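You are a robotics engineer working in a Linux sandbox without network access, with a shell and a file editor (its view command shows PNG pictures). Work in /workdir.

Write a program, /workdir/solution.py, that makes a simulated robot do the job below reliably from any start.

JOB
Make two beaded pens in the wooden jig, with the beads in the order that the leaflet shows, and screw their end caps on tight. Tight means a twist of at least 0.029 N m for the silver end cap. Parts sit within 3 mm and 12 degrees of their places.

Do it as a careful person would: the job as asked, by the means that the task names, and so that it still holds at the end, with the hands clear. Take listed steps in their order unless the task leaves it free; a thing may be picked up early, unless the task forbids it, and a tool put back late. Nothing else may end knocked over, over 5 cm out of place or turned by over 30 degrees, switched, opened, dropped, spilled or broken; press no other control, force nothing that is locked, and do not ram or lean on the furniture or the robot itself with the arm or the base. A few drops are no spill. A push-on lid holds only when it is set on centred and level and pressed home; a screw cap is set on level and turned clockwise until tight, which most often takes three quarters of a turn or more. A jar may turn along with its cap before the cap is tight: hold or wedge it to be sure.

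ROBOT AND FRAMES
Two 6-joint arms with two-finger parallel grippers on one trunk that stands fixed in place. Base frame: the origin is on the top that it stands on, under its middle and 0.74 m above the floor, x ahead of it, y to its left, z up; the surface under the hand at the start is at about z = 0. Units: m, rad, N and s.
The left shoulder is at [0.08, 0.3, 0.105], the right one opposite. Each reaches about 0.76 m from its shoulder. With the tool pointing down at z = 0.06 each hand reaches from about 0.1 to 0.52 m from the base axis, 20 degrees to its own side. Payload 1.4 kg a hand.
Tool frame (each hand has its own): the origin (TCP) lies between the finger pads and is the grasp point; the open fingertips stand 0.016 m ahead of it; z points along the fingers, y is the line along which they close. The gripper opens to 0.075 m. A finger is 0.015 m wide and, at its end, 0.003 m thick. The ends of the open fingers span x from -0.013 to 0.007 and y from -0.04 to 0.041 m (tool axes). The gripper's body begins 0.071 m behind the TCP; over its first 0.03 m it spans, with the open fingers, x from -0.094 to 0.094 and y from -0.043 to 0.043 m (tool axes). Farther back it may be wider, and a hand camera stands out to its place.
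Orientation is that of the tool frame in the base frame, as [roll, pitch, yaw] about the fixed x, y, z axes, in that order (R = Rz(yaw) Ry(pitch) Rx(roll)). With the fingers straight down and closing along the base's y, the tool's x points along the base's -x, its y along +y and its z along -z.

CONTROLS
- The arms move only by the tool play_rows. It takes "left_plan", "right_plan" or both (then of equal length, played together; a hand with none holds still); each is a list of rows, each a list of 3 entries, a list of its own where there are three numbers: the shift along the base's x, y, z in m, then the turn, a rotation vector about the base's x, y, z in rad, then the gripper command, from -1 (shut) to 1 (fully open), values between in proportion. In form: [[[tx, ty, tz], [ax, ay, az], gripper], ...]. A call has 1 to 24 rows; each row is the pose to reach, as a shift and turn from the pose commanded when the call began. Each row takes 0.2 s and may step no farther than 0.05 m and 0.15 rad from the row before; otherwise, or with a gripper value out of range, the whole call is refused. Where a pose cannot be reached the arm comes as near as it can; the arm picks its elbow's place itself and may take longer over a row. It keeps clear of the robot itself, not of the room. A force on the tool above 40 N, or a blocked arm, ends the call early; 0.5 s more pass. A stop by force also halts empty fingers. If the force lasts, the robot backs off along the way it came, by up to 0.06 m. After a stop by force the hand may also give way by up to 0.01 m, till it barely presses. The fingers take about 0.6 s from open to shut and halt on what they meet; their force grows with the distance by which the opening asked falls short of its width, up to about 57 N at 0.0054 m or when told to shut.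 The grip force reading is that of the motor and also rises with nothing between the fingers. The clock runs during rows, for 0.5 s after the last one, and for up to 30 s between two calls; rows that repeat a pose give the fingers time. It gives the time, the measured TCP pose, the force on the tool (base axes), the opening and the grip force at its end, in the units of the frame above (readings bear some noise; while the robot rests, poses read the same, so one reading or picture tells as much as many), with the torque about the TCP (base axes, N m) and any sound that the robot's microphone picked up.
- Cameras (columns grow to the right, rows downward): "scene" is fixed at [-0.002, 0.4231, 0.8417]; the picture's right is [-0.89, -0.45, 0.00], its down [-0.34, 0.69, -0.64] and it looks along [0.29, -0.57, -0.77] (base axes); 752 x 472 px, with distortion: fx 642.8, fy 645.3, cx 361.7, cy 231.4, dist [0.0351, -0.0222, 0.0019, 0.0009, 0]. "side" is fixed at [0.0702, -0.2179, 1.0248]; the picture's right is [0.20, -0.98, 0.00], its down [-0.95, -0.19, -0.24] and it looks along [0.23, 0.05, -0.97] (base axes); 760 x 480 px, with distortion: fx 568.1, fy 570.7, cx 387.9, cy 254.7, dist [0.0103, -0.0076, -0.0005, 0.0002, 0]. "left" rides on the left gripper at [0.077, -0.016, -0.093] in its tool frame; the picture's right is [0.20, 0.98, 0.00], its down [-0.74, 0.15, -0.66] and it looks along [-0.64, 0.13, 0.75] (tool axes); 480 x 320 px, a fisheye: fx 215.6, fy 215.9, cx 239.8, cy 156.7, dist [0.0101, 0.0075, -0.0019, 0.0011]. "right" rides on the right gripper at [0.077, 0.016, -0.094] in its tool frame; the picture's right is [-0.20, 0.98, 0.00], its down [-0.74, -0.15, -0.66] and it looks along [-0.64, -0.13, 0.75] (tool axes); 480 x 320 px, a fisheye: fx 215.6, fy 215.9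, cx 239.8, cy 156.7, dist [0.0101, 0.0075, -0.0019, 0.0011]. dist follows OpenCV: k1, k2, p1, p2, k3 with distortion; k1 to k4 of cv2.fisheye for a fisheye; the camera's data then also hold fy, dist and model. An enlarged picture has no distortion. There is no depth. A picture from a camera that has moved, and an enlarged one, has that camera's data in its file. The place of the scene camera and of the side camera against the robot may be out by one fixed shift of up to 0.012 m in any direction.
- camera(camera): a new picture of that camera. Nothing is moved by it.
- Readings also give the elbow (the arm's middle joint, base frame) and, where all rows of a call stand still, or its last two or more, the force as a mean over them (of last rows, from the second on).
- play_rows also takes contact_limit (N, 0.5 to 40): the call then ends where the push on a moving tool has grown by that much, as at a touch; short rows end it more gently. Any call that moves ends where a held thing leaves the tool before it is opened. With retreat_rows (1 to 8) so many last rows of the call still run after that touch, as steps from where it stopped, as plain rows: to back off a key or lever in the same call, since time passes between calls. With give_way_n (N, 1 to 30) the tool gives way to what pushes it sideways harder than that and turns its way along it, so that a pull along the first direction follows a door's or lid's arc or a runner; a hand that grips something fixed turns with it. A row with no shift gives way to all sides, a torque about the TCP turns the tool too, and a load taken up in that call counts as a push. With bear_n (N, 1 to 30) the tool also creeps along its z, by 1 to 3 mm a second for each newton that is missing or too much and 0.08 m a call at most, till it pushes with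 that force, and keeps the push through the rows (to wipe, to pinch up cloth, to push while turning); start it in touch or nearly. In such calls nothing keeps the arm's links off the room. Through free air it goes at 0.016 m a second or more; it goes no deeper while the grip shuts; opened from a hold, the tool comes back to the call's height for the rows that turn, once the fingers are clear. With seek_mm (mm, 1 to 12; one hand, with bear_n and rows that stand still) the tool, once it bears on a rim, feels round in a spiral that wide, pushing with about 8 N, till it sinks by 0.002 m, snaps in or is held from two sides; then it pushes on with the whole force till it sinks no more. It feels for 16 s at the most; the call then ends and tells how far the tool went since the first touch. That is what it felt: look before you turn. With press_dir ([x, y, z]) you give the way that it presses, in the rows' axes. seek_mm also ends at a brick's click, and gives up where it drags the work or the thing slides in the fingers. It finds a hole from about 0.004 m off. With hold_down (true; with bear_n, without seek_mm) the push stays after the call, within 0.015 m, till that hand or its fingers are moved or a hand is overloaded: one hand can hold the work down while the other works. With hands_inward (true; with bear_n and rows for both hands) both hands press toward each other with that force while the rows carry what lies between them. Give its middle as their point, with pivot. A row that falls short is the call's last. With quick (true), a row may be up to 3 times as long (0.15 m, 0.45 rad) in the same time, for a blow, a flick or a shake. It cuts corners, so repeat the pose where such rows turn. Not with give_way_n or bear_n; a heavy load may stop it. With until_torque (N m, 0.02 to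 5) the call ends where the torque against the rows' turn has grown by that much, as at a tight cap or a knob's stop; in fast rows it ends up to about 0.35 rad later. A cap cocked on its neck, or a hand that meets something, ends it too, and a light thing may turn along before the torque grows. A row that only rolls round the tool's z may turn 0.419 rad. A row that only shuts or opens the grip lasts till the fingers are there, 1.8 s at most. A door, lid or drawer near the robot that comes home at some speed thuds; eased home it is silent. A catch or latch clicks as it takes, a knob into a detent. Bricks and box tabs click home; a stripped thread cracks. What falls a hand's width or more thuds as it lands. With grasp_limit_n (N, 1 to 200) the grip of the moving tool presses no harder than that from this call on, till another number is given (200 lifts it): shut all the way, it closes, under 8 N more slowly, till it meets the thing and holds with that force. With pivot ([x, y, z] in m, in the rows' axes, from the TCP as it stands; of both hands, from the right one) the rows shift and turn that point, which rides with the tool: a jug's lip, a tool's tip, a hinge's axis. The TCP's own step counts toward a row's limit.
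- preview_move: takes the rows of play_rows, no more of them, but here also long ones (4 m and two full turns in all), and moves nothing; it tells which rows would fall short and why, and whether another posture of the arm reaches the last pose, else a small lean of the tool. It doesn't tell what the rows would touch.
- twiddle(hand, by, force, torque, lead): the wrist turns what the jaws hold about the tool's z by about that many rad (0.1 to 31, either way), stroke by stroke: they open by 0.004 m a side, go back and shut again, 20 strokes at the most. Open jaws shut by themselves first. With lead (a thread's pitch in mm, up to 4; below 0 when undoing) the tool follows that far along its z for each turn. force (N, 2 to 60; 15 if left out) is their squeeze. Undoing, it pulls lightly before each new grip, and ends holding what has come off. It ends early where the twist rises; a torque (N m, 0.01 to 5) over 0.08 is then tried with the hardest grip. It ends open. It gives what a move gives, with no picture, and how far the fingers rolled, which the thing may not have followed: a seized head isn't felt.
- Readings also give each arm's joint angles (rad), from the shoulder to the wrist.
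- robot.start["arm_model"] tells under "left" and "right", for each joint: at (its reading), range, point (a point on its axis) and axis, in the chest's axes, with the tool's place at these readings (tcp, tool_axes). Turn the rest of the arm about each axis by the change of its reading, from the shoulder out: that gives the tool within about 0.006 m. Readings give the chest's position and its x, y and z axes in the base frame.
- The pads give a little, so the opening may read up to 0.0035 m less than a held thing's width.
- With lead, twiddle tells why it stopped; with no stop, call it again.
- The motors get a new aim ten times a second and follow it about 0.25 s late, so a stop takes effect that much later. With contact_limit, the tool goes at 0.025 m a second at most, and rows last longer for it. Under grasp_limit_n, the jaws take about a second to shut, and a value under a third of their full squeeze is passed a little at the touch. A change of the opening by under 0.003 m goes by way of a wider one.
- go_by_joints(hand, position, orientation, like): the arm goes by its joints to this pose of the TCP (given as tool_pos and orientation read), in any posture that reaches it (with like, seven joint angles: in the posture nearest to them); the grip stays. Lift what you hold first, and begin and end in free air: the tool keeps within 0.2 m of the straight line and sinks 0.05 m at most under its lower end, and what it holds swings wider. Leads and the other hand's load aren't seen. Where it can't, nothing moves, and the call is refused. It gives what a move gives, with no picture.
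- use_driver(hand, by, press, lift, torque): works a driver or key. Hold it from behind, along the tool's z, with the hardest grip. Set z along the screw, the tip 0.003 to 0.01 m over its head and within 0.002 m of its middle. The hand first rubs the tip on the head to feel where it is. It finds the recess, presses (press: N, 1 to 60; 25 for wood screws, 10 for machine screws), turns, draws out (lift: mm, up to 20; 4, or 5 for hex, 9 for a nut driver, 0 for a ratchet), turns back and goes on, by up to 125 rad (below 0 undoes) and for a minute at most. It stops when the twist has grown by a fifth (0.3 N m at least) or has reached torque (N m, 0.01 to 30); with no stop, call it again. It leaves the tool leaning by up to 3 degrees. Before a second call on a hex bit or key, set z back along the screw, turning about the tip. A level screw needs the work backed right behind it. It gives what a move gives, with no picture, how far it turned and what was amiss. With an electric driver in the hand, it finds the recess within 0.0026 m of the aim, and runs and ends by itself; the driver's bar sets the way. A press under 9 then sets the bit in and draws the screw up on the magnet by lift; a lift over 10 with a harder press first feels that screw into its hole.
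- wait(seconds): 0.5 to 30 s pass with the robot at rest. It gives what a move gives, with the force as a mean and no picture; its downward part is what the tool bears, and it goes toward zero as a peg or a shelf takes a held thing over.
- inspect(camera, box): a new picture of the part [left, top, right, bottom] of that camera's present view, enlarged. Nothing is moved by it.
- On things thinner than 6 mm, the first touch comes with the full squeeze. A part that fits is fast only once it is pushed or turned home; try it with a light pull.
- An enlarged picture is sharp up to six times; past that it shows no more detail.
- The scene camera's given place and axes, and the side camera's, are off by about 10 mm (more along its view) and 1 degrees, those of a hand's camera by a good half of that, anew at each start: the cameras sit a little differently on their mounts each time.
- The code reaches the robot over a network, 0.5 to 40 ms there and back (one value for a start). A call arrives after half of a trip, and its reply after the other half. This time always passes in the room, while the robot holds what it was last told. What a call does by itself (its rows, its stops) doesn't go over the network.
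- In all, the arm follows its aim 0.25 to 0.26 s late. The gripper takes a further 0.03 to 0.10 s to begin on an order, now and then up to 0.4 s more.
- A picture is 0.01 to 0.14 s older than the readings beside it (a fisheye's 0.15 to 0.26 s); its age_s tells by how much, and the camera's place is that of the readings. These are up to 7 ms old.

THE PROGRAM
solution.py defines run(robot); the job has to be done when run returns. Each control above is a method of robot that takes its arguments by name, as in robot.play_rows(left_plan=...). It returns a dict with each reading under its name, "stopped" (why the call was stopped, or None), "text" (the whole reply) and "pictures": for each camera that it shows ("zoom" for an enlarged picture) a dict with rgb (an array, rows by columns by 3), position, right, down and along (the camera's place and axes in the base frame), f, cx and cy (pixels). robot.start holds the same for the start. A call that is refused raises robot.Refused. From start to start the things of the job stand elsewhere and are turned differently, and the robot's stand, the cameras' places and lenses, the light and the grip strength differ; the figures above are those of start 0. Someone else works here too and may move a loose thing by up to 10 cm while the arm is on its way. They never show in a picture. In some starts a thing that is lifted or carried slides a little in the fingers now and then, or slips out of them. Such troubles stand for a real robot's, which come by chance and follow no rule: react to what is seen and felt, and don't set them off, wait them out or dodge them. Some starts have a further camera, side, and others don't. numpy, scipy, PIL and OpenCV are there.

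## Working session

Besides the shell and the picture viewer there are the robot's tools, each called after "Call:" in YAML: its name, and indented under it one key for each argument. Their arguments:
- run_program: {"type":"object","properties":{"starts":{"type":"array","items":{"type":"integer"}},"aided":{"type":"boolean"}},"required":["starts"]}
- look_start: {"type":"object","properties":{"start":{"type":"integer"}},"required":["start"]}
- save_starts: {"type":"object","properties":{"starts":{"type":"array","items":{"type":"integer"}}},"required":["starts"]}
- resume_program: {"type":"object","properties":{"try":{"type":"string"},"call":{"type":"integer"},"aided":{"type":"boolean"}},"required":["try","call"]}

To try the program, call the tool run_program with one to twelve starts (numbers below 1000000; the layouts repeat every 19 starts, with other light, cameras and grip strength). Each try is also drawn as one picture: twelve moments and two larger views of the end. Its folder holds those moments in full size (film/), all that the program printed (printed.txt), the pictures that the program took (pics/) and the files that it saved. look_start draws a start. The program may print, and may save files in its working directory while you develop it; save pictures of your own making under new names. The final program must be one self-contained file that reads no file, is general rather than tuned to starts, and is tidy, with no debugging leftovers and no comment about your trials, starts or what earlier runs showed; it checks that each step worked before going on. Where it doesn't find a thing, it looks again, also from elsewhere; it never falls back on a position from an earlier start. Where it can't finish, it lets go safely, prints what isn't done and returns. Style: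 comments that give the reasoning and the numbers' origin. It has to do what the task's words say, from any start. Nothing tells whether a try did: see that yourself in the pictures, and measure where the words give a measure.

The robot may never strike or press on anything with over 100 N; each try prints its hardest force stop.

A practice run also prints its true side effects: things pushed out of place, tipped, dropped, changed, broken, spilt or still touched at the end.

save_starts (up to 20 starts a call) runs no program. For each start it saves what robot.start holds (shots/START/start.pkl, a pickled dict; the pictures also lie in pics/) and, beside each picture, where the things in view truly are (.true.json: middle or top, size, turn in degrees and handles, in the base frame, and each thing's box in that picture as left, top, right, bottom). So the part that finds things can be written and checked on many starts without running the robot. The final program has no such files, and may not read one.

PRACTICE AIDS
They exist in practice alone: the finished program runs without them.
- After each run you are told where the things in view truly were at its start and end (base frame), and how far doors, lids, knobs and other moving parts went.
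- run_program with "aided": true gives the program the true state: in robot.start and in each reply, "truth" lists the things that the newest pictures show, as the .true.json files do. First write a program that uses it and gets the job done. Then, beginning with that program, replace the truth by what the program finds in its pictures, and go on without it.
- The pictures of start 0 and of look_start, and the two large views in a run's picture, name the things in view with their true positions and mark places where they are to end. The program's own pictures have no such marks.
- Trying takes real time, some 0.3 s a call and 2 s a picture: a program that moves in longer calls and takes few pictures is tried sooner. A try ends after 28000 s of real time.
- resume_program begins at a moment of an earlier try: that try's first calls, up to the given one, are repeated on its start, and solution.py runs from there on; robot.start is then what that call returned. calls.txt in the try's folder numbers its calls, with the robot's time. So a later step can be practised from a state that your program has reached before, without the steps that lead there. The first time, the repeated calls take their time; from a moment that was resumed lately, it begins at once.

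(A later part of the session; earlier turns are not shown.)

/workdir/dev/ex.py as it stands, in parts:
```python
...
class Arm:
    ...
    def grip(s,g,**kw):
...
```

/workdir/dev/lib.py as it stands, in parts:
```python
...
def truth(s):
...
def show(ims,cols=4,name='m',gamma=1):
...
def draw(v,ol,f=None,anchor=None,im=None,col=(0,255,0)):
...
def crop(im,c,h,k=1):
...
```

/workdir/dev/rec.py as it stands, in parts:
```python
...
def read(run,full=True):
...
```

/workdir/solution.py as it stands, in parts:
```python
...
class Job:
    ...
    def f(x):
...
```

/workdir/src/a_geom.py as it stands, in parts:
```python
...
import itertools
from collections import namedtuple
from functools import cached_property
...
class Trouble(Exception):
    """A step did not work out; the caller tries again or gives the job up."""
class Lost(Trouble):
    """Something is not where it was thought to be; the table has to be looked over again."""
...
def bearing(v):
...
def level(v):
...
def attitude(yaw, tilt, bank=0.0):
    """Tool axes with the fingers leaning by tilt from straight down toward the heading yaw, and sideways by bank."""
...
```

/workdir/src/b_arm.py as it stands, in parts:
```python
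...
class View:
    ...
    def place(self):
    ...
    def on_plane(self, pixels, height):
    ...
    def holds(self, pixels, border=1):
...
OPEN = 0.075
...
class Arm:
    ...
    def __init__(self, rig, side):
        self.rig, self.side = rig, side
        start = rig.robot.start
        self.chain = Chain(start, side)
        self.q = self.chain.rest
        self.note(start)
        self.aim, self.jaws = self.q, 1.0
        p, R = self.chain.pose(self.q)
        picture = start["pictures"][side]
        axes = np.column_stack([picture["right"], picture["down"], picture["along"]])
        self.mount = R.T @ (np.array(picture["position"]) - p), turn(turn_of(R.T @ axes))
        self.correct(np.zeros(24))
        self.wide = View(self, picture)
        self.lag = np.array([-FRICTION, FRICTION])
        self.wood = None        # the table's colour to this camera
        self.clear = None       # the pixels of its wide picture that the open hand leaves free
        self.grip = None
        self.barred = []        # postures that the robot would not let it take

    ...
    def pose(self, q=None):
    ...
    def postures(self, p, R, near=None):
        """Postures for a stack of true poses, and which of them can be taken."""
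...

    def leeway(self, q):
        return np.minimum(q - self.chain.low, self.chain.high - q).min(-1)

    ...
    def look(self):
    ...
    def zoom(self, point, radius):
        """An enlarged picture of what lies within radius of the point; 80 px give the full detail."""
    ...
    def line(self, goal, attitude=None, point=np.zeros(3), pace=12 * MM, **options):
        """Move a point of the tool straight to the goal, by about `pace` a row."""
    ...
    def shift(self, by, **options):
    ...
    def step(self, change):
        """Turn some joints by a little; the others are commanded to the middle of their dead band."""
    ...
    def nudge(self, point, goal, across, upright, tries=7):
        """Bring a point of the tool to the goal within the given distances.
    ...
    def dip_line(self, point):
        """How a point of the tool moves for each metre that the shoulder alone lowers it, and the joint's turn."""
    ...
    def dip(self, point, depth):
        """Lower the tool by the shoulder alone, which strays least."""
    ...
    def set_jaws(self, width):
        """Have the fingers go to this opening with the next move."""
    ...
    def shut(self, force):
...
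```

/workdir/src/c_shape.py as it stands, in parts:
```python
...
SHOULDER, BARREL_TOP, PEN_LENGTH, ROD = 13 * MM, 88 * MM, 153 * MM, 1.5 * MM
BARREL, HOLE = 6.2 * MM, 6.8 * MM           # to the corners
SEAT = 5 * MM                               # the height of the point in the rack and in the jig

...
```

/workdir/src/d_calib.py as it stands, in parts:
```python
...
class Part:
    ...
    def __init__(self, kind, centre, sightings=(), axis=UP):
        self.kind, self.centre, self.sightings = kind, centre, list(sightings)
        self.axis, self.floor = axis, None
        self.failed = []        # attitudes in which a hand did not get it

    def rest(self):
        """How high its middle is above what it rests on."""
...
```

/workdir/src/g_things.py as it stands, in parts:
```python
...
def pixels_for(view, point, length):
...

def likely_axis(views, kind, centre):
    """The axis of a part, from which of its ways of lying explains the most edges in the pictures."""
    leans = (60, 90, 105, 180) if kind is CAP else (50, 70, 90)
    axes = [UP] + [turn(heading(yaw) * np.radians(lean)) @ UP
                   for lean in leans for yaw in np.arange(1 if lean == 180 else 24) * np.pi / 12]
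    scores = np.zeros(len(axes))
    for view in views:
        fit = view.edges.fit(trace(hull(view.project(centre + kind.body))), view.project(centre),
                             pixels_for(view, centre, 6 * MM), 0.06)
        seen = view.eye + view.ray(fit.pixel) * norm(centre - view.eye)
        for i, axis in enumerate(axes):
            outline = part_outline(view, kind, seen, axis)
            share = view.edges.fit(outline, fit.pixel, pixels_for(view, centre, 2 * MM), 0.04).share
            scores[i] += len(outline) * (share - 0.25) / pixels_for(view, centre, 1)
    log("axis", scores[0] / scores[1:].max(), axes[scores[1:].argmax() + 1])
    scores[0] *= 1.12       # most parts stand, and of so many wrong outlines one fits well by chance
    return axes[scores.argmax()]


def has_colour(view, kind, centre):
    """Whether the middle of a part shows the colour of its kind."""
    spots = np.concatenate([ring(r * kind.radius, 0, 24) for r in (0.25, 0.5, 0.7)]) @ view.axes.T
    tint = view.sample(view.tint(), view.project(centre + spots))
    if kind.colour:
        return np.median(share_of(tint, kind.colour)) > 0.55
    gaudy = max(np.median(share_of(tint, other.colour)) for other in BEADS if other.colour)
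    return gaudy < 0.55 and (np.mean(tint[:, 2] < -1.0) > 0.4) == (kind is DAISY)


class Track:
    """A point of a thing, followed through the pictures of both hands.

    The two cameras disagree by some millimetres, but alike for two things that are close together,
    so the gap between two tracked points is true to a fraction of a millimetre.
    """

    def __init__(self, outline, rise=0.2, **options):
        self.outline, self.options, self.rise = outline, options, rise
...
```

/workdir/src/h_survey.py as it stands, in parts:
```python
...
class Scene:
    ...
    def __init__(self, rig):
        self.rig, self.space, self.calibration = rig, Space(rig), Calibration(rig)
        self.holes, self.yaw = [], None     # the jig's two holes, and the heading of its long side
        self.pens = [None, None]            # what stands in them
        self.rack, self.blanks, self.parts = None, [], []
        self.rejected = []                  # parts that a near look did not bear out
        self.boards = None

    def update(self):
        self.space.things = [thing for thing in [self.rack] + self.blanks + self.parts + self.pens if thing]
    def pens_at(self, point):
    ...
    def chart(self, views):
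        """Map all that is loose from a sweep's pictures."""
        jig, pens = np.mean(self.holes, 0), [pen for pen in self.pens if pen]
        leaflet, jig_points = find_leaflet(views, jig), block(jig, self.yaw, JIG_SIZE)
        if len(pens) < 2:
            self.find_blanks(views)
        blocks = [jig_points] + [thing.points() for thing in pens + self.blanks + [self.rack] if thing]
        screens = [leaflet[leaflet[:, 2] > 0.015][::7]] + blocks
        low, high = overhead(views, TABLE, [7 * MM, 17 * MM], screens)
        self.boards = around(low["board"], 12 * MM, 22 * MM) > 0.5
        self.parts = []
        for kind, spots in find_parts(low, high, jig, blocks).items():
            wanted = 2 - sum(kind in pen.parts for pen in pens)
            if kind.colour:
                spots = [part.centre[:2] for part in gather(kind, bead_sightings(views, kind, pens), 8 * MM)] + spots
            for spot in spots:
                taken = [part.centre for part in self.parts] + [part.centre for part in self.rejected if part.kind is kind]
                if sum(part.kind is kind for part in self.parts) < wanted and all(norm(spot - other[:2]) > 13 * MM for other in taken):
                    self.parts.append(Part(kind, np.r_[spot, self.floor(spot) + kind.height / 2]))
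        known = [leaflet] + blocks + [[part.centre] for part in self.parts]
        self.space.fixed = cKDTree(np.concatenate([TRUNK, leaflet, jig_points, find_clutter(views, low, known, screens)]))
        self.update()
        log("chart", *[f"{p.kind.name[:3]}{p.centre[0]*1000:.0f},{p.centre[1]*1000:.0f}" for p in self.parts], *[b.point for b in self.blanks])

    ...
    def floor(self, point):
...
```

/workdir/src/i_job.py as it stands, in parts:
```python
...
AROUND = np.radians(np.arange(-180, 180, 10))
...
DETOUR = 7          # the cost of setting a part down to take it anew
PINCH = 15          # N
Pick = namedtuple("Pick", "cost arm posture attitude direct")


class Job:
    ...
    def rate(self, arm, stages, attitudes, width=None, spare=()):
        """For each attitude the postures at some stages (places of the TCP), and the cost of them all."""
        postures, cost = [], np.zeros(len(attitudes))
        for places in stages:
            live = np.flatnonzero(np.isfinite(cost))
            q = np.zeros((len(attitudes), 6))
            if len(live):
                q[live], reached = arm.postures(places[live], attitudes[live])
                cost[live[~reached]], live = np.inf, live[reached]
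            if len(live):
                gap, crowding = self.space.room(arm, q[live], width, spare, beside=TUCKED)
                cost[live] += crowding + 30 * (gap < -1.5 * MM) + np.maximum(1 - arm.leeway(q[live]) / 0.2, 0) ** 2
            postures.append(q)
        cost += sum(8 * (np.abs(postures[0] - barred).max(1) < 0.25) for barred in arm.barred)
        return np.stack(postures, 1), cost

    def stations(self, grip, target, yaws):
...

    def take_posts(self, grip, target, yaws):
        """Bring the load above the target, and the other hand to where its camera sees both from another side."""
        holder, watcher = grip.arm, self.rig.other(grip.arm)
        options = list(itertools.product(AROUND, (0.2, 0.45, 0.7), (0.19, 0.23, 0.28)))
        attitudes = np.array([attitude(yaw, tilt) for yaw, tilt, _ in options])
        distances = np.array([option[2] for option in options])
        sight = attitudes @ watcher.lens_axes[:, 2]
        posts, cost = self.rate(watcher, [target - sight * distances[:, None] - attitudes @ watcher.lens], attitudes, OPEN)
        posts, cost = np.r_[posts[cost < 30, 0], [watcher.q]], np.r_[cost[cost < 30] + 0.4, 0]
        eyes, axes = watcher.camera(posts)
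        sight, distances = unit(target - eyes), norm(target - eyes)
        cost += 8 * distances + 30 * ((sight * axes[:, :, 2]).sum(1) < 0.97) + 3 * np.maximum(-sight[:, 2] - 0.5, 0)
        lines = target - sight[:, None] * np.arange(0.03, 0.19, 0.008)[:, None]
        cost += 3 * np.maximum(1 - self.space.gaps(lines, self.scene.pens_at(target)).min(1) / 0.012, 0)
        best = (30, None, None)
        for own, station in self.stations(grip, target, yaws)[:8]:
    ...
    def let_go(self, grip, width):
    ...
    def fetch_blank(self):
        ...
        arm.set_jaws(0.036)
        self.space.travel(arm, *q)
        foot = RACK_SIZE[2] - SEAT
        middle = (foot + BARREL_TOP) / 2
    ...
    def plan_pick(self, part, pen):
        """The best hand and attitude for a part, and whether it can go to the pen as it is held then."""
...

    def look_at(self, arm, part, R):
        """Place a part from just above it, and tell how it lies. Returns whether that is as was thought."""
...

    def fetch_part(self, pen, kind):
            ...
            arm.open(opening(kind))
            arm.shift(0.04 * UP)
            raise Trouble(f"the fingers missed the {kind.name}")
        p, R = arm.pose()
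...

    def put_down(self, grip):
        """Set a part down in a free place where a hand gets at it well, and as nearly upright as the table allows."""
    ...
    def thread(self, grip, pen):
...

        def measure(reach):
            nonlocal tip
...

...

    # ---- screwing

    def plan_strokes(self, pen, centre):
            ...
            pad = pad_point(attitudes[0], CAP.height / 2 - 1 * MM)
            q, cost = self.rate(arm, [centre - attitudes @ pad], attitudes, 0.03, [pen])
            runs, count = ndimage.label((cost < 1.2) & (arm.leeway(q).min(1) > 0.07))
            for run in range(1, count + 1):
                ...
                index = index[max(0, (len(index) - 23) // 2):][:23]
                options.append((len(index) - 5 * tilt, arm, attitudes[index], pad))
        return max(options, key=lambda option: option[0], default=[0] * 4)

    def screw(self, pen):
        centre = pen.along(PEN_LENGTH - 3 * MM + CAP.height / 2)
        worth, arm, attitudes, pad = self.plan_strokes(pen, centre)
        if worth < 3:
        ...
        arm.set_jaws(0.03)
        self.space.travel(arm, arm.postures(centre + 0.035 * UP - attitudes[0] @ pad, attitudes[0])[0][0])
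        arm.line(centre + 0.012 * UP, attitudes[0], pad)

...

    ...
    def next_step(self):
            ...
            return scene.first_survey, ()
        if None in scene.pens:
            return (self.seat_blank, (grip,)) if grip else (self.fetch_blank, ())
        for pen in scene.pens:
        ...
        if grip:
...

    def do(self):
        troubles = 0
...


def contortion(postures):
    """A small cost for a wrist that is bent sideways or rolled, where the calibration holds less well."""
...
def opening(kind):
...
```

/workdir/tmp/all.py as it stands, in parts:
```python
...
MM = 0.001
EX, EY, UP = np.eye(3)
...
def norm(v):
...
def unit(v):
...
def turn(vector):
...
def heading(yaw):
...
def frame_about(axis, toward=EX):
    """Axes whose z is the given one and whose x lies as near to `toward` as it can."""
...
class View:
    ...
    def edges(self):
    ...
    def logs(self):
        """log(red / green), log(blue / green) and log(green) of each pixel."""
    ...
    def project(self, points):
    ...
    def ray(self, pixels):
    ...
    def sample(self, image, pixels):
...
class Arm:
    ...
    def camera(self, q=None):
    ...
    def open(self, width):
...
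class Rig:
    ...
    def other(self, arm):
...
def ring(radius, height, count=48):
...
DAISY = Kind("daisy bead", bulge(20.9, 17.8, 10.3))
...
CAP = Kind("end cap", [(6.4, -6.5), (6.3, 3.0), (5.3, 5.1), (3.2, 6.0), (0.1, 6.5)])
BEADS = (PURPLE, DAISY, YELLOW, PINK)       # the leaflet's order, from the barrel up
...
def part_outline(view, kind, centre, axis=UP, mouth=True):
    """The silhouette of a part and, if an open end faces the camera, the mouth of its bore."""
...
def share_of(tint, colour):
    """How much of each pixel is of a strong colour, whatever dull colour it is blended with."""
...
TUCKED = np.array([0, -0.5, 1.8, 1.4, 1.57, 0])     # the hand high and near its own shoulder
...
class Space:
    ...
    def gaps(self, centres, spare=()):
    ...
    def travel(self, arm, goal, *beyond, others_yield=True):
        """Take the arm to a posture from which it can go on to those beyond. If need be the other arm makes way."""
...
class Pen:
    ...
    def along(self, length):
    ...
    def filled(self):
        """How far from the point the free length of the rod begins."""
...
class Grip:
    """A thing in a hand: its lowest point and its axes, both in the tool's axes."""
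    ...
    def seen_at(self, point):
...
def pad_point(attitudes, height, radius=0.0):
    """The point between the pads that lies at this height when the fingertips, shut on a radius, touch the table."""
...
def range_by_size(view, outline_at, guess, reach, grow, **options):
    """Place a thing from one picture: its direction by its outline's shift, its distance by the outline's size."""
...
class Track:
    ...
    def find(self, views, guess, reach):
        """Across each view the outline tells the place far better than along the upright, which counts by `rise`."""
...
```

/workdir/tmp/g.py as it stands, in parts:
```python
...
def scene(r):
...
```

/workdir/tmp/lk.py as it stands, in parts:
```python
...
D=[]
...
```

```bash
cd /workdir; python3 - <<'EOF'
import re
p='src/g_things.py'; s=open(p).read()
a=s.index('def likely_axis'); b=s.index('def has_colour')
s=s[:a]+'''def spot_part(view, kind, centre, axis, reach):
    """The place of a part along its line of sight, as far off as was thought, and the share of its outline."""
    fit = view.edges.fit(part_outline(view, kind, centre, axis, mouth=False), view.project(centre),
                         pixels_for(view, centre, reach), 0.05)
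    return view.eye + view.ray(fit.pixel) * norm(centre - view.eye), fit.share


def bore_shows(view, kind, centre, axis):
    """Above zero if a bead's bore shows where this axis puts it, below if not; zero if no end faces the camera.

    The mouth of a bore is at least 40 % darker than the face round it.
    """
    facing = unit(view.eye - centre) @ axis
    if kind is CAP or abs(facing) < 0.3:
        return 0.0
    axes, top = frame_about(axis * np.sign(facing)), kind.height / 2
    mouth, face = (view.sample(view.logs[..., 2], view.project(centre + points @ axes.T))
                   for points in (ring(1.0 * MM, top - 0.6 * MM, 16), ring(3.9 * MM, top, 24)))
    return np.clip(np.percentile(face, 20) - mouth.mean() - 0.25, -0.25, 0.5)


def likely_axis(sightings, kind):
    """The axis of a part, from which of its ways of lying best explains the (view, centre) pairs."""
    leans = (75, 90, 107, 180) if kind is CAP else (45, 60, 75, 90)
    axes = [UP] + [turn(heading(yaw) * np.radians(lean)) @ UP
                   for lean in leans for yaw in np.arange(1 if lean == 180 else 24) * np.pi / 12]
    scores = np.zeros(len(axes))
    for (view, centre), (i, axis) in itertools.product(sightings, enumerate(axes)):
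        seen, share = spot_part(view, kind, centre, axis, 3 * MM)
        scores[i] += share + 0.5 * bore_shows(view, kind, seen, axis)
    log("axis", scores[0] / scores[1:].max(), axes[scores[1:].argmax() + 1])
    scores[0] *= 1.04       # of so many wrong outlines one fits well by chance
    return axes[scores.argmax()]


'''+s[b:]
open(p,'w').write(s)
EOF
cat > tmp/b.py <<'EOF'
exec(open('/workdir/tmp/lk.py').read())
def log(*a): global L; L=a[1]
G={}
lo={}
for i,(s,k,c,V,ax) in enumerate(D):
    seen,sh=spot_part(V[0],k,c,UP,12*MM); b=bore_shows(V[0],k,seen,UP); col=has_colour(V[0],k,seen)
    lo.setdefault((k.name,ax is UP),[]).append('%.2f/%.2f%s'%(sh,b,'' if col else '!'))
    if ax is not UP: G.setdefault(s,[]).append(i)
for k in sorted(lo): print(k,' '.join(sorted(lo[k])))
t=time.time()
for s,idx in G.items():
    out=[]
    for tri in [(0,1,2),(1,2,3),(2,3,4),(0,3),(1,4),(0,),(1,),(2,),(3,),(4,)]:
        S=[]
        for j in tri:
            _,k,c,V,ax=D[idx[j]]; v=V[-1]; S.append((v,spot_part(v,k,c,UP,10*MM)[0]))
        a=likely_axis(S,k); out.append('%3.0f(%.2f)'%(np.degrees(np.arccos(min(1,a@ax if k is CAP else abs(a@ax)))),L))
    print(s,k.name,*out)
print(time.time()-t)
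EOF
python3 tmp/b.py
```

```text
('daisy bead', False) 0.52/-0.25! 0.52/-0.25! 0.52/-0.25! 0.54/-0.25! 0.54/-0.25! 0.59/-0.25! 0.59/-0.25! 0.60/-0.25! 0.61/-0.25! 0.62/-0.25!
('daisy bead', True) 0.12/-0.25! 0.64/0.50 0.67/0.50 0.68/0.50 0.68/0.50 0.69/0.50 0.70/0.50 0.70/0.50 0.71/0.50 0.72/0.50 0.73/0.50 0.73/0.50 0.74/0.50 0.74/0.50 0.75/0.50 0.77/0.50 0.77/0.50 0.80/0.50
('end cap', False) 0.21/0.00 0.24/0.00 0.29/0.00 0.31/0.00 0.31/0.00 0.33/0.00 0.33/0.00 0.34/0.00 0.35/0.00 0.37/0.00 0.37/0.00 0.38/0.00 0.39/0.00 0.39/0.00 0.39/0.00 0.40/0.00 0.41/0.00 0.41/0.00 0.43/0.00 0.43/0.00 0.44/0.00 0.45/0.00 0.45/0.00 0.45/0.00 0.46/0.00 0.46/0.00 0.46/0.00 0.47/0.00 0.48/0.00 0.50/0.00
('end cap', True) 0.59/0.00 0.62/0.00 0.65/0.00 0.65/0.00 0.67/0.00 0.68/0.00 0.68/0.00 0.69/0.00 0.69/0.00 0.70/0.00 0.70/0.00 0.71/0.00 0.73/0.00 0.73/0.00
('pink bead', False) 0.55/-0.25 0.56/-0.25 0.67/-0.25 0.68/-0.25 0.69/-0.25 0.70/-0.25 0.74/-0.24 0.79/-0.25 0.81/-0.25 0.88/-0.25
('pink bead', True) 0.24/-0.25! 0.32/0.34! 0.46/0.50! 0.58/0.50 0.60/0.50 0.72/0.50 0.74/0.50 0.75/0.50 0.76/0.50 0.79/0.50 0.80/0.50 0.82/0.50 0.84/0.50 0.86/0.50 0.86/0.50 0.89/0.50 0.90/0.50 0.96/0.45
('purple bead', True) 0.10/-0.25! 0.67/0.50 0.70/0.47 0.70/0.48 0.70/0.50 0.71/0.50 0.73/0.50 0.77/0.43 0.78/0.50 0.79/0.50 0.79/0.50 0.80/0.50 0.80/0.50 0.81/0.50 0.82/0.35 0.82/0.50 0.82/0.50 0.84/0.50 0.84/0.50 0.94/0.50
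('yellow bead', True) 0.08/-0.25! 0.16/-0.25! 0.38/0.49! 0.44/0.50! 0.66/0.50 0.75/0.50 0.75/0.50 0.77/0.50 0.77/0.50 0.78/0.50 0.79/0.38 0.79/0.50 0.79/0.50 0.81/0.46 0.81/0.50 0.81/0.50 0.83/0.49 0.84/0.47 0.84/0.49 0.87/0.45
97 end cap  10(0.80)  10(0.73)  10(0.62)  10(0.71)  10(0.72)  32(0.82)  10(0.88)  10(0.69)  10(0.62)  10(0.57)
102 pink bead   6(0.75)  14(0.83)   9(0.78)   6(0.80)  14(0.84)   9(0.68)  21(0.81)   9(0.69)  21(0.84)   9(0.72)
105 daisy bead  71(0.62)  71(0.62)  71(0.62)  71(0.59)  71(0.61)  71(0.59)  71(0.61)  71(0.66)  71(0.60)  71(0.60)
108 end cap   0(0.72)   0(0.72)   0(0.72)   0(0.67)   0(0.73)   0(0.66)   0(0.75)   0(0.75)   0(0.68)   0(0.72)
110 end cap   0(0.74)   0(0.73)   0(0.72) nan(0.79)   0(0.57)  90(0.78)   0(0.60) 165(0.77) 165(0.77)   0(0.55)
116 end cap  10(0.81)  10(0.77)  10(0.81)  10(0.69)  10(0.71) 109(0.68)  10(0.66) 107(1.00)  10(0.65)  10(0.76)
121 pink bead   9(0.77)  14(0.82)   9(0.79)   9(0.81)   9(0.86)   9(0.71)  21(0.83)   6(0.69)  21(0.88)   9(0.77)
124 daisy bead  85(0.63)  85(0.60)  85(0.60)  85(0.64)  71(0.57)  85(0.67)  71(0.59)  85(0.61)  85(0.59)  71(0.56)
127 end cap   0(0.72)   0(0.77)   0(0.78) 180(0.74)   0(0.78)   0(0.66)   0(0.77)  90(0.68) 180(0.79)   0(0.80)
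129 end cap   0(0.73)   0(0.71)   0(0.73)   0(0.57)   0(0.86)  90(0.55)   0(0.82)   0(0.76)   0(0.56)  23(0.80)
55.18388247489929/workdir/tmp/b.py:17: RuntimeWarning: invalid value encountered in arccos
  a=likely_axis(S,k); out.append('%3.0f(%.2f)'%(np.degrees(np.arccos(min(1,a@ax if k is CAP else abs(a@ax)))),L))
```

```bash
cd /workdir; cat > tmp/b.py <<'EOF'
exec(open('/workdir/tmp/lk.py').read())
ims=[]
for i in (31,101):
    s,k,c,V,ax=D[i]; v=V[-1]; seen=spot_part(v,k,c,UP,10*MM)[0]; a=likely_axis([(v,seen)],k); print(a,ax)
    for x in (a,ax,UP):
        ol=part_outline(v,k,seen,x,mouth=False); f=v.edges.fit(ol,v.project(seen),pixels_for(v,seen,3*MM),0.05)
        print(f.share,f.scale,bore_shows(v,k,spot_part(v,k,seen,x,3*MM)[0],x), unit(v.eye-seen)@x)
        ims.append(crop(draw(v,ol,f,v.project(seen)),v.project(seen),int(pixels_for(v,c,0.016)),2))
show(ims,3,gamma=0.7)
print([t for t in truth(10) if 'dais' in t['name'].lower() or 'black' in t['name'].lower()])
EOF
python3 tmp/b.py
```

```text
[0.68 0.68 0.26] [ 0.42 -0.91  0.  ]
0.7257341522074442 1.0278988011170533 0.0 0.1804991114368708
0.48501082873863155 0.952241218665248 0.0 -0.1855419924041604
0.5519172363314236 1.029108676465884 -0.25 0.9717644531950708
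[0.84 0.48 0.26] [ 0.42 -0.91  0.  ]
0.6554044098548086 1.040078113599739 0.0 0.1369580417127261
0.48926199310280044 1.053866284486262 0.0 -0.21439621909439985
0.5664384859694007 1.0435581728412096 -0.25 0.9671528061657076
[{'name': 'black daisy bead', 'centre': [0.119, -0.133, 0.009], 'size': [0.022, 0.022, 0.018], 'yaw': -157.0, 'tilt': 0, 'foot_top_z': [0.0, 0.018]}, {'name': 'black daisy bead', 'centre': [0.174, -0.241, 0.01], 'size': [0.022, 0.022, 0.018], 'yaw': -43.0, 'tilt': 102, 'foot_top_z': [-0.006, 0.026]}]
```

View /workdir/tmp/m.png

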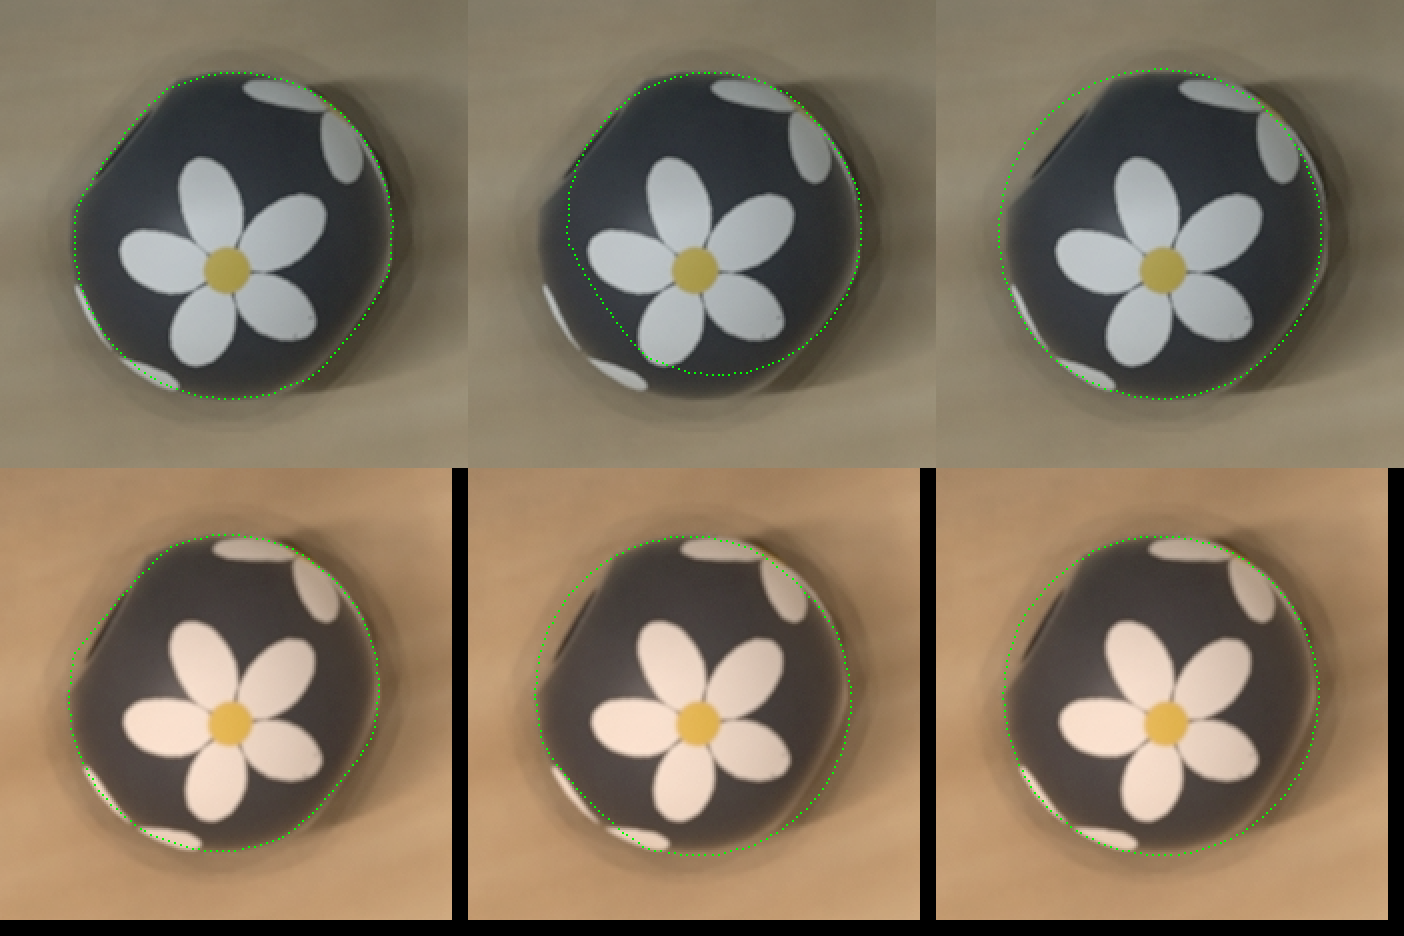

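```bash
cd /workdir; cp -r src tmp/src_old1; python3 - <<'EOF'
p='src/g_things.py'; s=open(p).read()
a=s.index('def has_colour'); b=s.index('class Track')
s=s[:a]+'''def has_colour(view, kind, centre):
    """Whether a part shows the colour of its kind."""
    spots = np.concatenate([ring(r * kind.radius, 0, 24) for r in (0.3, 0.55, 0.7, 0.8)]) @ view.axes.T
    tint = view.sample(view.tint(), view.project(centre + spots))
    if kind.colour:
        return np.median(share_of(tint, kind.colour)) > 0.55
    gaudy = max(np.median(share_of(tint, other.colour)) for other in BEADS if other.colour)
    return gaudy < 0.55 and (np.mean(tint[:, 2] < -0.9) > 0.25) == (kind is DAISY)


'''+s[b:]
open(p,'w').write(s)
EOF
cat > tmp/b.py <<'EOF'
exec(open('/workdir/tmp/lk.py').read())
lo={}
for i,(s,k,c,V,ax) in enumerate(D):
  if k.colour: continue
  for v in V:
    seen,sh=spot_part(v,k,c,UP,12*MM)
    spots = np.concatenate([ring(r * k.radius, 0, 24) for r in (0.3, 0.55, 0.7, 0.8)]) @ v.axes.T
    tint = v.sample(v.tint(), v.project(seen + spots))
    lo.setdefault((k.name,ax is UP),[]).append([np.mean(tint[:,2]<t) for t in (-0.7,-0.9,-1.1)]+[np.percentile(tint[:,2],20)])
for k in sorted(lo): print(k,np.percentile(lo[k],[0,10,50,90,100],axis=0).T)
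EOF
python3 tmp/b.py
```

```text
('daisy bead', False) [[ 0.53  0.54  0.55  0.58  0.58]
 [ 0.5   0.51  0.54  0.56  0.58]
 [ 0.28  0.33  0.46  0.53  0.54]
 [-1.7  -1.57 -1.35 -1.2  -1.16]]
('daisy bead', True) [[ 0.    0.66  0.74  0.89  0.94]
 [ 0.    0.54  0.69  0.82  0.91]
 [ 0.    0.26  0.57  0.69  0.88]
 [-1.71 -1.48 -1.34 -1.16  0.06]]
('end cap', False) [[ 0.    0.    0.    0.07  0.28]
 [ 0.    0.    0.    0.04  0.14]
 [ 0.    0.    0.    0.01  0.06]
 [-0.77 -0.44 -0.19 -0.04  0.15]]
('end cap', True) [[ 0.    0.    0.    0.    0.  ]
 [ 0.    0.    0.    0.    0.  ]
 [ 0.    0.    0.    0.    0.  ]
 [-0.49 -0.35 -0.19 -0.11 -0.04]]
```

```bash
cd /workdir; python3 - <<'EOF'
p='src/i_job.py'; s=open(p).read()
def between(a,b,new):
    global s
    i=s.index(a); j=s.index(b,i); s=s[:i]+new+s[j:]
def rep(a,b):
    global s
    assert s.count(a)==1,(s.count(a),a); s=s.replace(a,b)

between('    def take_posts','        best = (30, None, None)','''    def outlooks(self, arm, target, tilts, distances, spare):
        """Postures from which a camera looks at the target: their costs, lines of sight, and points on those."""
        options = np.array(list(itertools.product(AROUND, tilts, distances)))
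        attitudes = np.array([attitude(yaw, tilt) for yaw, tilt, _ in options])
        eyes = target - attitudes @ arm.lens_axes[:, 2] * options[:, 2:]
        posts, cost = self.rate(arm, [eyes - attitudes @ arm.lens], attitudes, OPEN)
        posts = np.r_[posts[cost < 30, 0], [arm.q]]
        cost = np.r_[cost[cost < 30] + 0.4, arm.dread(arm.q)]
        eyes, axes = arm.camera(posts)
        sight = unit(target - eyes)
        lines = target - sight[:, None] * np.arange(0.03, 0.19, 0.008)[:, None]
        cost += 8 * norm(target - eyes) + 30 * ((sight * axes[:, :, 2]).sum(1) < 0.97)
        cost += 3 * np.maximum(1 - self.space.gaps(lines, spare).min(1) / 0.012, 0)
        return posts, cost, sight, lines

    def look_round(self, target, tilts, spare, count):
        """Enlarged pictures of the target from several sides, by whichever hand gets there best."""
        outlooks = {arm: self.outlooks(arm, target, tilts, (0.18, 0.24), spare) for arm in self.rig.arms}
        for _ in range(count):
            arm = min(outlooks, key=lambda arm: outlooks[arm][1].min())
            posts, cost, sight, _ = outlooks[arm]
            if cost.min() > 30:
                return
            post, side = posts[cost.argmin()], bearing(sight[cost.argmin()])
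            for _, cost, sight, _ in outlooks.values():
                cost += 3 * np.cos(bearing(sight) - side) ** 4
            arm.set_jaws(OPEN)
            self.space.travel(arm, post)
            yield arm.zoom(target, 0.028)

    def take_posts(self, grip, target, yaws):
        """Bring the load above the target, and the other hand to where its camera sees both from another side."""
        holder, watcher = grip.arm, self.rig.other(grip.arm)
        posts, cost, sight, lines = self.outlooks(watcher, target, (0.2, 0.45, 0.7), (0.19, 0.23, 0.28),
                                                  self.scene.pens_at(target))
        cost += 3 * np.maximum(-sight[:, 2] - 0.5, 0)
''')
rep('''        cost += sum(8 * (np.abs(postures[0] - barred).max(1) < 0.25) for barred in arm.barred)
        return np.stack(postures, 1), cost
''','''        return np.stack(postures, 1), cost + arm.dread(postures[0])
''')

between('    def look_at','    def put_down','''    def examine(self, part):
        """Tell how a part lies, from steep views of three sides."""
        kind, sightings = part.kind, []
        for view in self.look_round(part.centre, (-0.35, -0.1, 0.15), [part], 3):
            seen, share = spot_part(view, kind, part.centre, UP, 14 * MM)
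            if share > 0.2 and has_colour(view, kind, seen):
                sightings.append((view, seen))
            elif not sightings:
                break
        part.axis, part.examined = likely_axis(sightings, kind), True
        found = [(view, *spot_part(view, kind, seen, part.axis, 3 * MM)) for view, seen in sightings]
        log("examined", part.axis, *[share for _, _, share in found])
        if max([share for _, _, share in found], default=0) < 0.5:
            self.scene.rejected.append(part)
            raise Lost(f"the {kind.name} is not where it was seen")
        height = self.scene.floor(part.centre) + part.rest()
        part.centre = np.median([view.on_plane(view.project(seen), height) for view, seen, _ in found], 0)

    def look_at(self, arm, part, R):
        """Where a part is for the hand just above it; None if it is not seen to lie as was thought."""
        kind, pad = part.kind, pad_point(R, part.rest(), part.kind.radius)
        options = []
        for height in (0.028, 0.07):        # from low down, something may stand in the way
            arm.line(part.centre + height * UP, R, pad)
            view = arm.zoom(part.centre, 0.028)
            seen, _ = spot_part(view, kind, part.centre, part.axis, 15 * MM)
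            seen, share = range_by_size(view, lambda at: part_outline(view, kind, at, part.axis), seen, 3 * MM, 0.08)
            bore = bore_shows(view, kind, seen, part.axis)
            log("seen", share, bore, has_colour(view, kind, seen), seen - part.centre)
            # Of a cap on its side, no more than half matches the outline of one that stands.
            likely = share > 0.4 if part.examined else share > 0.56 and (kind is CAP or bore > 0)
            if likely and has_colour(view, kind, seen):
                # The size tells the distance better than the table does, whose height the arm knows only roughly.
                toward = view.on_plane(view.project(seen), part.centre[2]) - seen
                options.append((share, seen + unit(toward) * min(norm(toward) / 4, 1.5 * MM)))
                if share > 0.56:
                    break
        return max(options, key=lambda option: option[0], default=(0, None))[1]

    def fetch_part(self, pen, kind):
        part = next((part for part in self.scene.parts if part.kind is kind), None)
        if part is None:
            self.scene.rejected.clear()
            raise Lost(f"no {kind.name} is to be seen")
        cost, arm, q, R, direct = self.plan_pick(part, pen)
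        log("pick", part.centre, part.axis, arm.side, cost, bearing(R[:, 1]) - np.pi / 2, np.arcsin(-R[2, 0]), direct)
        if cost > 60:
            self.scene.rejected.append(part)
            raise Lost(f"the {kind.name} is out of reach")
        arm.set_jaws(opening(kind))
        self.space.travel(arm, *q)
        centre = self.look_at(arm, part, R)
        if centre is None:
            part.failed += [R] * part.examined
            return self.examine(part)
        pad = pad_point(R, part.rest(), kind.radius)
        arm.line(centre + 0.012 * UP, R, pad)
        arm.nudge(pad, centre + 0.012 * UP, 1.2 * MM, 3 * MM, tries=3)
        # Aiming a little low lets the fingertips rest on the table, which sets their height better than the joints can.
        arm.line(centre - 2.5 * MM * UP, R, pad, pace=6 * MM)
        p, reached = arm.pose()
        log("down", p + reached @ pad - centre)
        arm.shut(PINCH)
        log("width", arm.width)
        if not holds(arm, kind, 3.5 * MM):
            part.failed.append(R)
            part.examined = False
            arm.open(opening(kind))
            arm.shift(0.04 * UP)
            raise Trouble(f"the fingers missed the {kind.name}")
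        p, R = arm.pose()
        centre = p + R @ (R.T @ (centre - p) * [1, 0, 1])
        axis = unit(R @ (R.T @ part.axis * [1, 0, 1])) if part.axis is not UP else UP
        axis = -axis if kind is not CAP and axis @ R[:, 2] > 0 else axis
        arm.grip = Grip(arm, kind, centre - axis * kind.height / 2, frame_about(axis), direct and holds(arm, kind, 1.8 * MM))
        self.scene.parts.remove(part)
        self.scene.update()
        arm.shift(0.05 * UP)

''')

between('        def measure(reach):','    # ---- screwing','''        def look():
            return [a.zoom(tip - 2 * MM * UP, 0.028) for a in arms]

        def measure(reach):
            nonlocal tip
            views = look()
            mouth = held.find(views, grip.place()[0], reach)
            grip.seen_at(mouth)
            tip = rod.find(views, tip, reach)
            log("rod", held.share, rod.share, mouth - tip, grip.point, tip, held.strays[arm], rod.strays[arm])
            return mouth - tip if min(held.share, rod.share) > 0.3 else None

        def line_up():
            """Bring the mouth over the tip, where a dip of the shoulder leads onto it. Returns their gap."""
            for _ in range(4):
                arm.nudge(grip.point, tip - 3 * MM * arm.dip_line(grip.point)[0], 0.4 * MM, 1 * MM)
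                gap = measure(2.5 * MM)
                gap = measure(10 * MM) if gap is None else gap
                if gap is None or norm(level(gap + gap[2] * arm.dip_line(grip.point)[0])) < 0.7 * MM < gap[2]:
                    break
            return gap

        gap = measure(10 * MM)
        for _ in range(4):
            gap = None if gap is None else line_up()
            if gap is None:
                arms[1].barred.append(arms[1].q)
                raise Trouble(f"the {kind.name} and the rod are not seen well enough")
            arm.dip(grip.point, gap[2] + 6 * MM)
            gap = held.find(look(), grip.place()[0], 4 * MM) - tip
            log("dip", grip.place()[0] - tip, held.share, gap, arm.force / 1000)
            if gap[2] < -1.8 * MM and norm(level(gap)) < 4 * MM:
                break
            arm.dip(grip.point, -7 * MM)
        else:
            raise Trouble(f"the {kind.name} does not go onto the rod")
        pen.axes = frame_about(tip - pen.point, pen.axes[:, 0])
        pen.point = tip - pen.axes[:, 2] * PEN_LENGTH
        self.let_go(grip, opening(kind))
        arm.shift(0.03 * UP - 0.02 * arm.pose()[1][:, 2])
        centre = pen.along(min(pen.filled(), CAP_SEAT) + kind.height / 2)
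        for view in itertools.chain([arms[1].zoom(centre, 0.028)], self.look_round(centre, (0.45, 0.7), [pen], 2)):
            seen, share = spot_part(view, kind, centre, UP, 7 * MM)
            log("on", share, seen - centre, has_colour(view, kind, seen))
            if share > 0.4 and has_colour(view, kind, seen):
                pen.parts.append(kind)
                return self.scene.update()
        raise Lost(f"the {kind.name} did not stay on the rod")

''')
rep('''            q, cost = self.rate(arm, [centre - attitudes @ pad], attitudes, 0.03, [pen])
''','''            q, cost = self.rate(arm, [centre + rise * UP - attitudes @ pad for rise in (0.025, 0)], attitudes, 0.03, [pen])
''')
rep("options.append((len(index) - 5 * tilt, arm, attitudes[index], pad))","options.append((len(index) - 5 * tilt, arm, q[index[0]], attitudes[index], pad))")
rep("default=[0] * 4)","default=[0] * 5)")
rep("worth, arm, attitudes, pad = self","worth, arm, q, attitudes, pad = self")
rep("        self.space.travel(arm, arm.postures(centre + 0.035 * UP - attitudes[0] @ pad, attitudes[0])[0][0])\n","        self.space.travel(arm, *q)\n")
rep("pen.along(PEN_LENGTH - 3 * MM + CAP.height / 2)","pen.along(CAP_SEAT + CAP.height / 2)")
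rep("        arm.shift(0.04 * UP)\n        pen.tight","        arm.shift(0.025 * UP)\n        pen.tight")
rep('''        if None in scene.pens:
''','''        if scene.stale:
            return scene.survey_again, ()
        if None in scene.pens:
''')
between('    def do(self):','def contortion','''    def undone(self):
        pens = [pen for pen in self.scene.pens if pen]
        return ["a blank is not in the jig"] * (2 - len(pens)) \\
            + [f"a pen lacks its {kind.name}" for pen in pens for kind in (BEADS + (CAP,))[len(pen.parts):]] \\
            + ["an end cap is not tight" for pen in pens if CAP in pen.parts and not pen.tight]

    def attempt(self, step, *arguments):
        try:
            step(*arguments)
        except (Trouble, self.rig.robot.Refused) as trouble:
            log("TROUBLE", trouble)
            print(f"Trouble: {trouble}")
            self.scene.stale |= isinstance(trouble, Lost)
            for arm in self.rig.arms:
                if arm.grip and arm.width < 4 * MM:
                    arm.grip, self.scene.stale = None, True

    def do(self):
        tried = Counter()
        while (step := self.next_step()) and tried[state := tuple(self.undone())] < PATIENCE:
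            tried[state] += 1
            self.attempt(step[0], *step[1])
        for arm in self.rig.arms:
            if arm.grip and arm.grip.kind:
                self.attempt(self.put_down, arm.grip)
            self.attempt(self.space.travel, arm, TUCKED)
        print("Not done: " + "; ".join(self.undone()) if self.undone() else "Both pens are made.")
        log("LEFT", *self.undone())


''')
rep("PINCH = 15          # N\n","PINCH = 15          # N\nPATIENCE = 30       # steps without progress before the job is given up\n")
open(p,'w').write(s)

p='src/b_arm.py'; s=open(p).read()
rep('''    def leeway(self, q):''','''    def dread(self, q):
        """A cost for postures near those that did not serve."""
        return sum(8.0 * (np.abs(q - barred).max(-1) < 0.25) for barred in self.barred)

    def leeway(self, q):''')
rep("# postures that the robot would not let it take","# postures that it could not get to, or saw too little from")
open(p,'w').write(s)
p='src/a_geom.py'; s=open(p).read()
rep("import namedtuple","import Counter, namedtuple")
open(p,'w').write(s)
p='src/c_shape.py'; s=open(p).read()
rep("SEAT = 5 * MM  ","CAP_SEAT = 150 * MM                         # where the mouth of a loose cap rests on the thread\nSEAT = 5 * MM  ")
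open(p,'w').write(s)
p='src/d_calib.py'; s=open(p).read()
rep("        self.failed = []  ","        self.examined = False   # whether its axis has been made sure of\n        self.failed = []  ")
open(p,'w').write(s)
p='src/h_survey.py'; s=open(p).read()
rep("        self.boards = None\n","        self.boards = None\n        self.stale = False                  # whether something is not where the map has it\n")
rep("        self.update()\n        log(\"chart\"","        self.stale = False\n        self.update()\n        log(\"chart\"")
open(p,'w').write(s)
EOF
dev/mk.sh; python3 - <<'EOF'
import glob,cv2,numpy as np
ims=[]
for n in range(19):
    f=glob.glob(f'/workdir/shots/{n}/pics/*scene.png')[0]; ims.append(cv2.resize(cv2.imread(f),None,fx=0.5,fy=0.5,interpolation=cv2.INTER_AREA))
H=max(i.shape[0] for i in ims);W=max(i.shape[1] for i in ims); ims=[np.pad(i,((0,H-i.shape[0]),(0,W-i.shape[1]),(0,0))) for i in ims]; ims+=[ims[0]*0]
cv2.imwrite('/workdir/tmp/m.png',np.vstack([np.hstack(ims[i:i+5]) for i in range(0,20,5)]))
EOF
```

```text
(no output)
```

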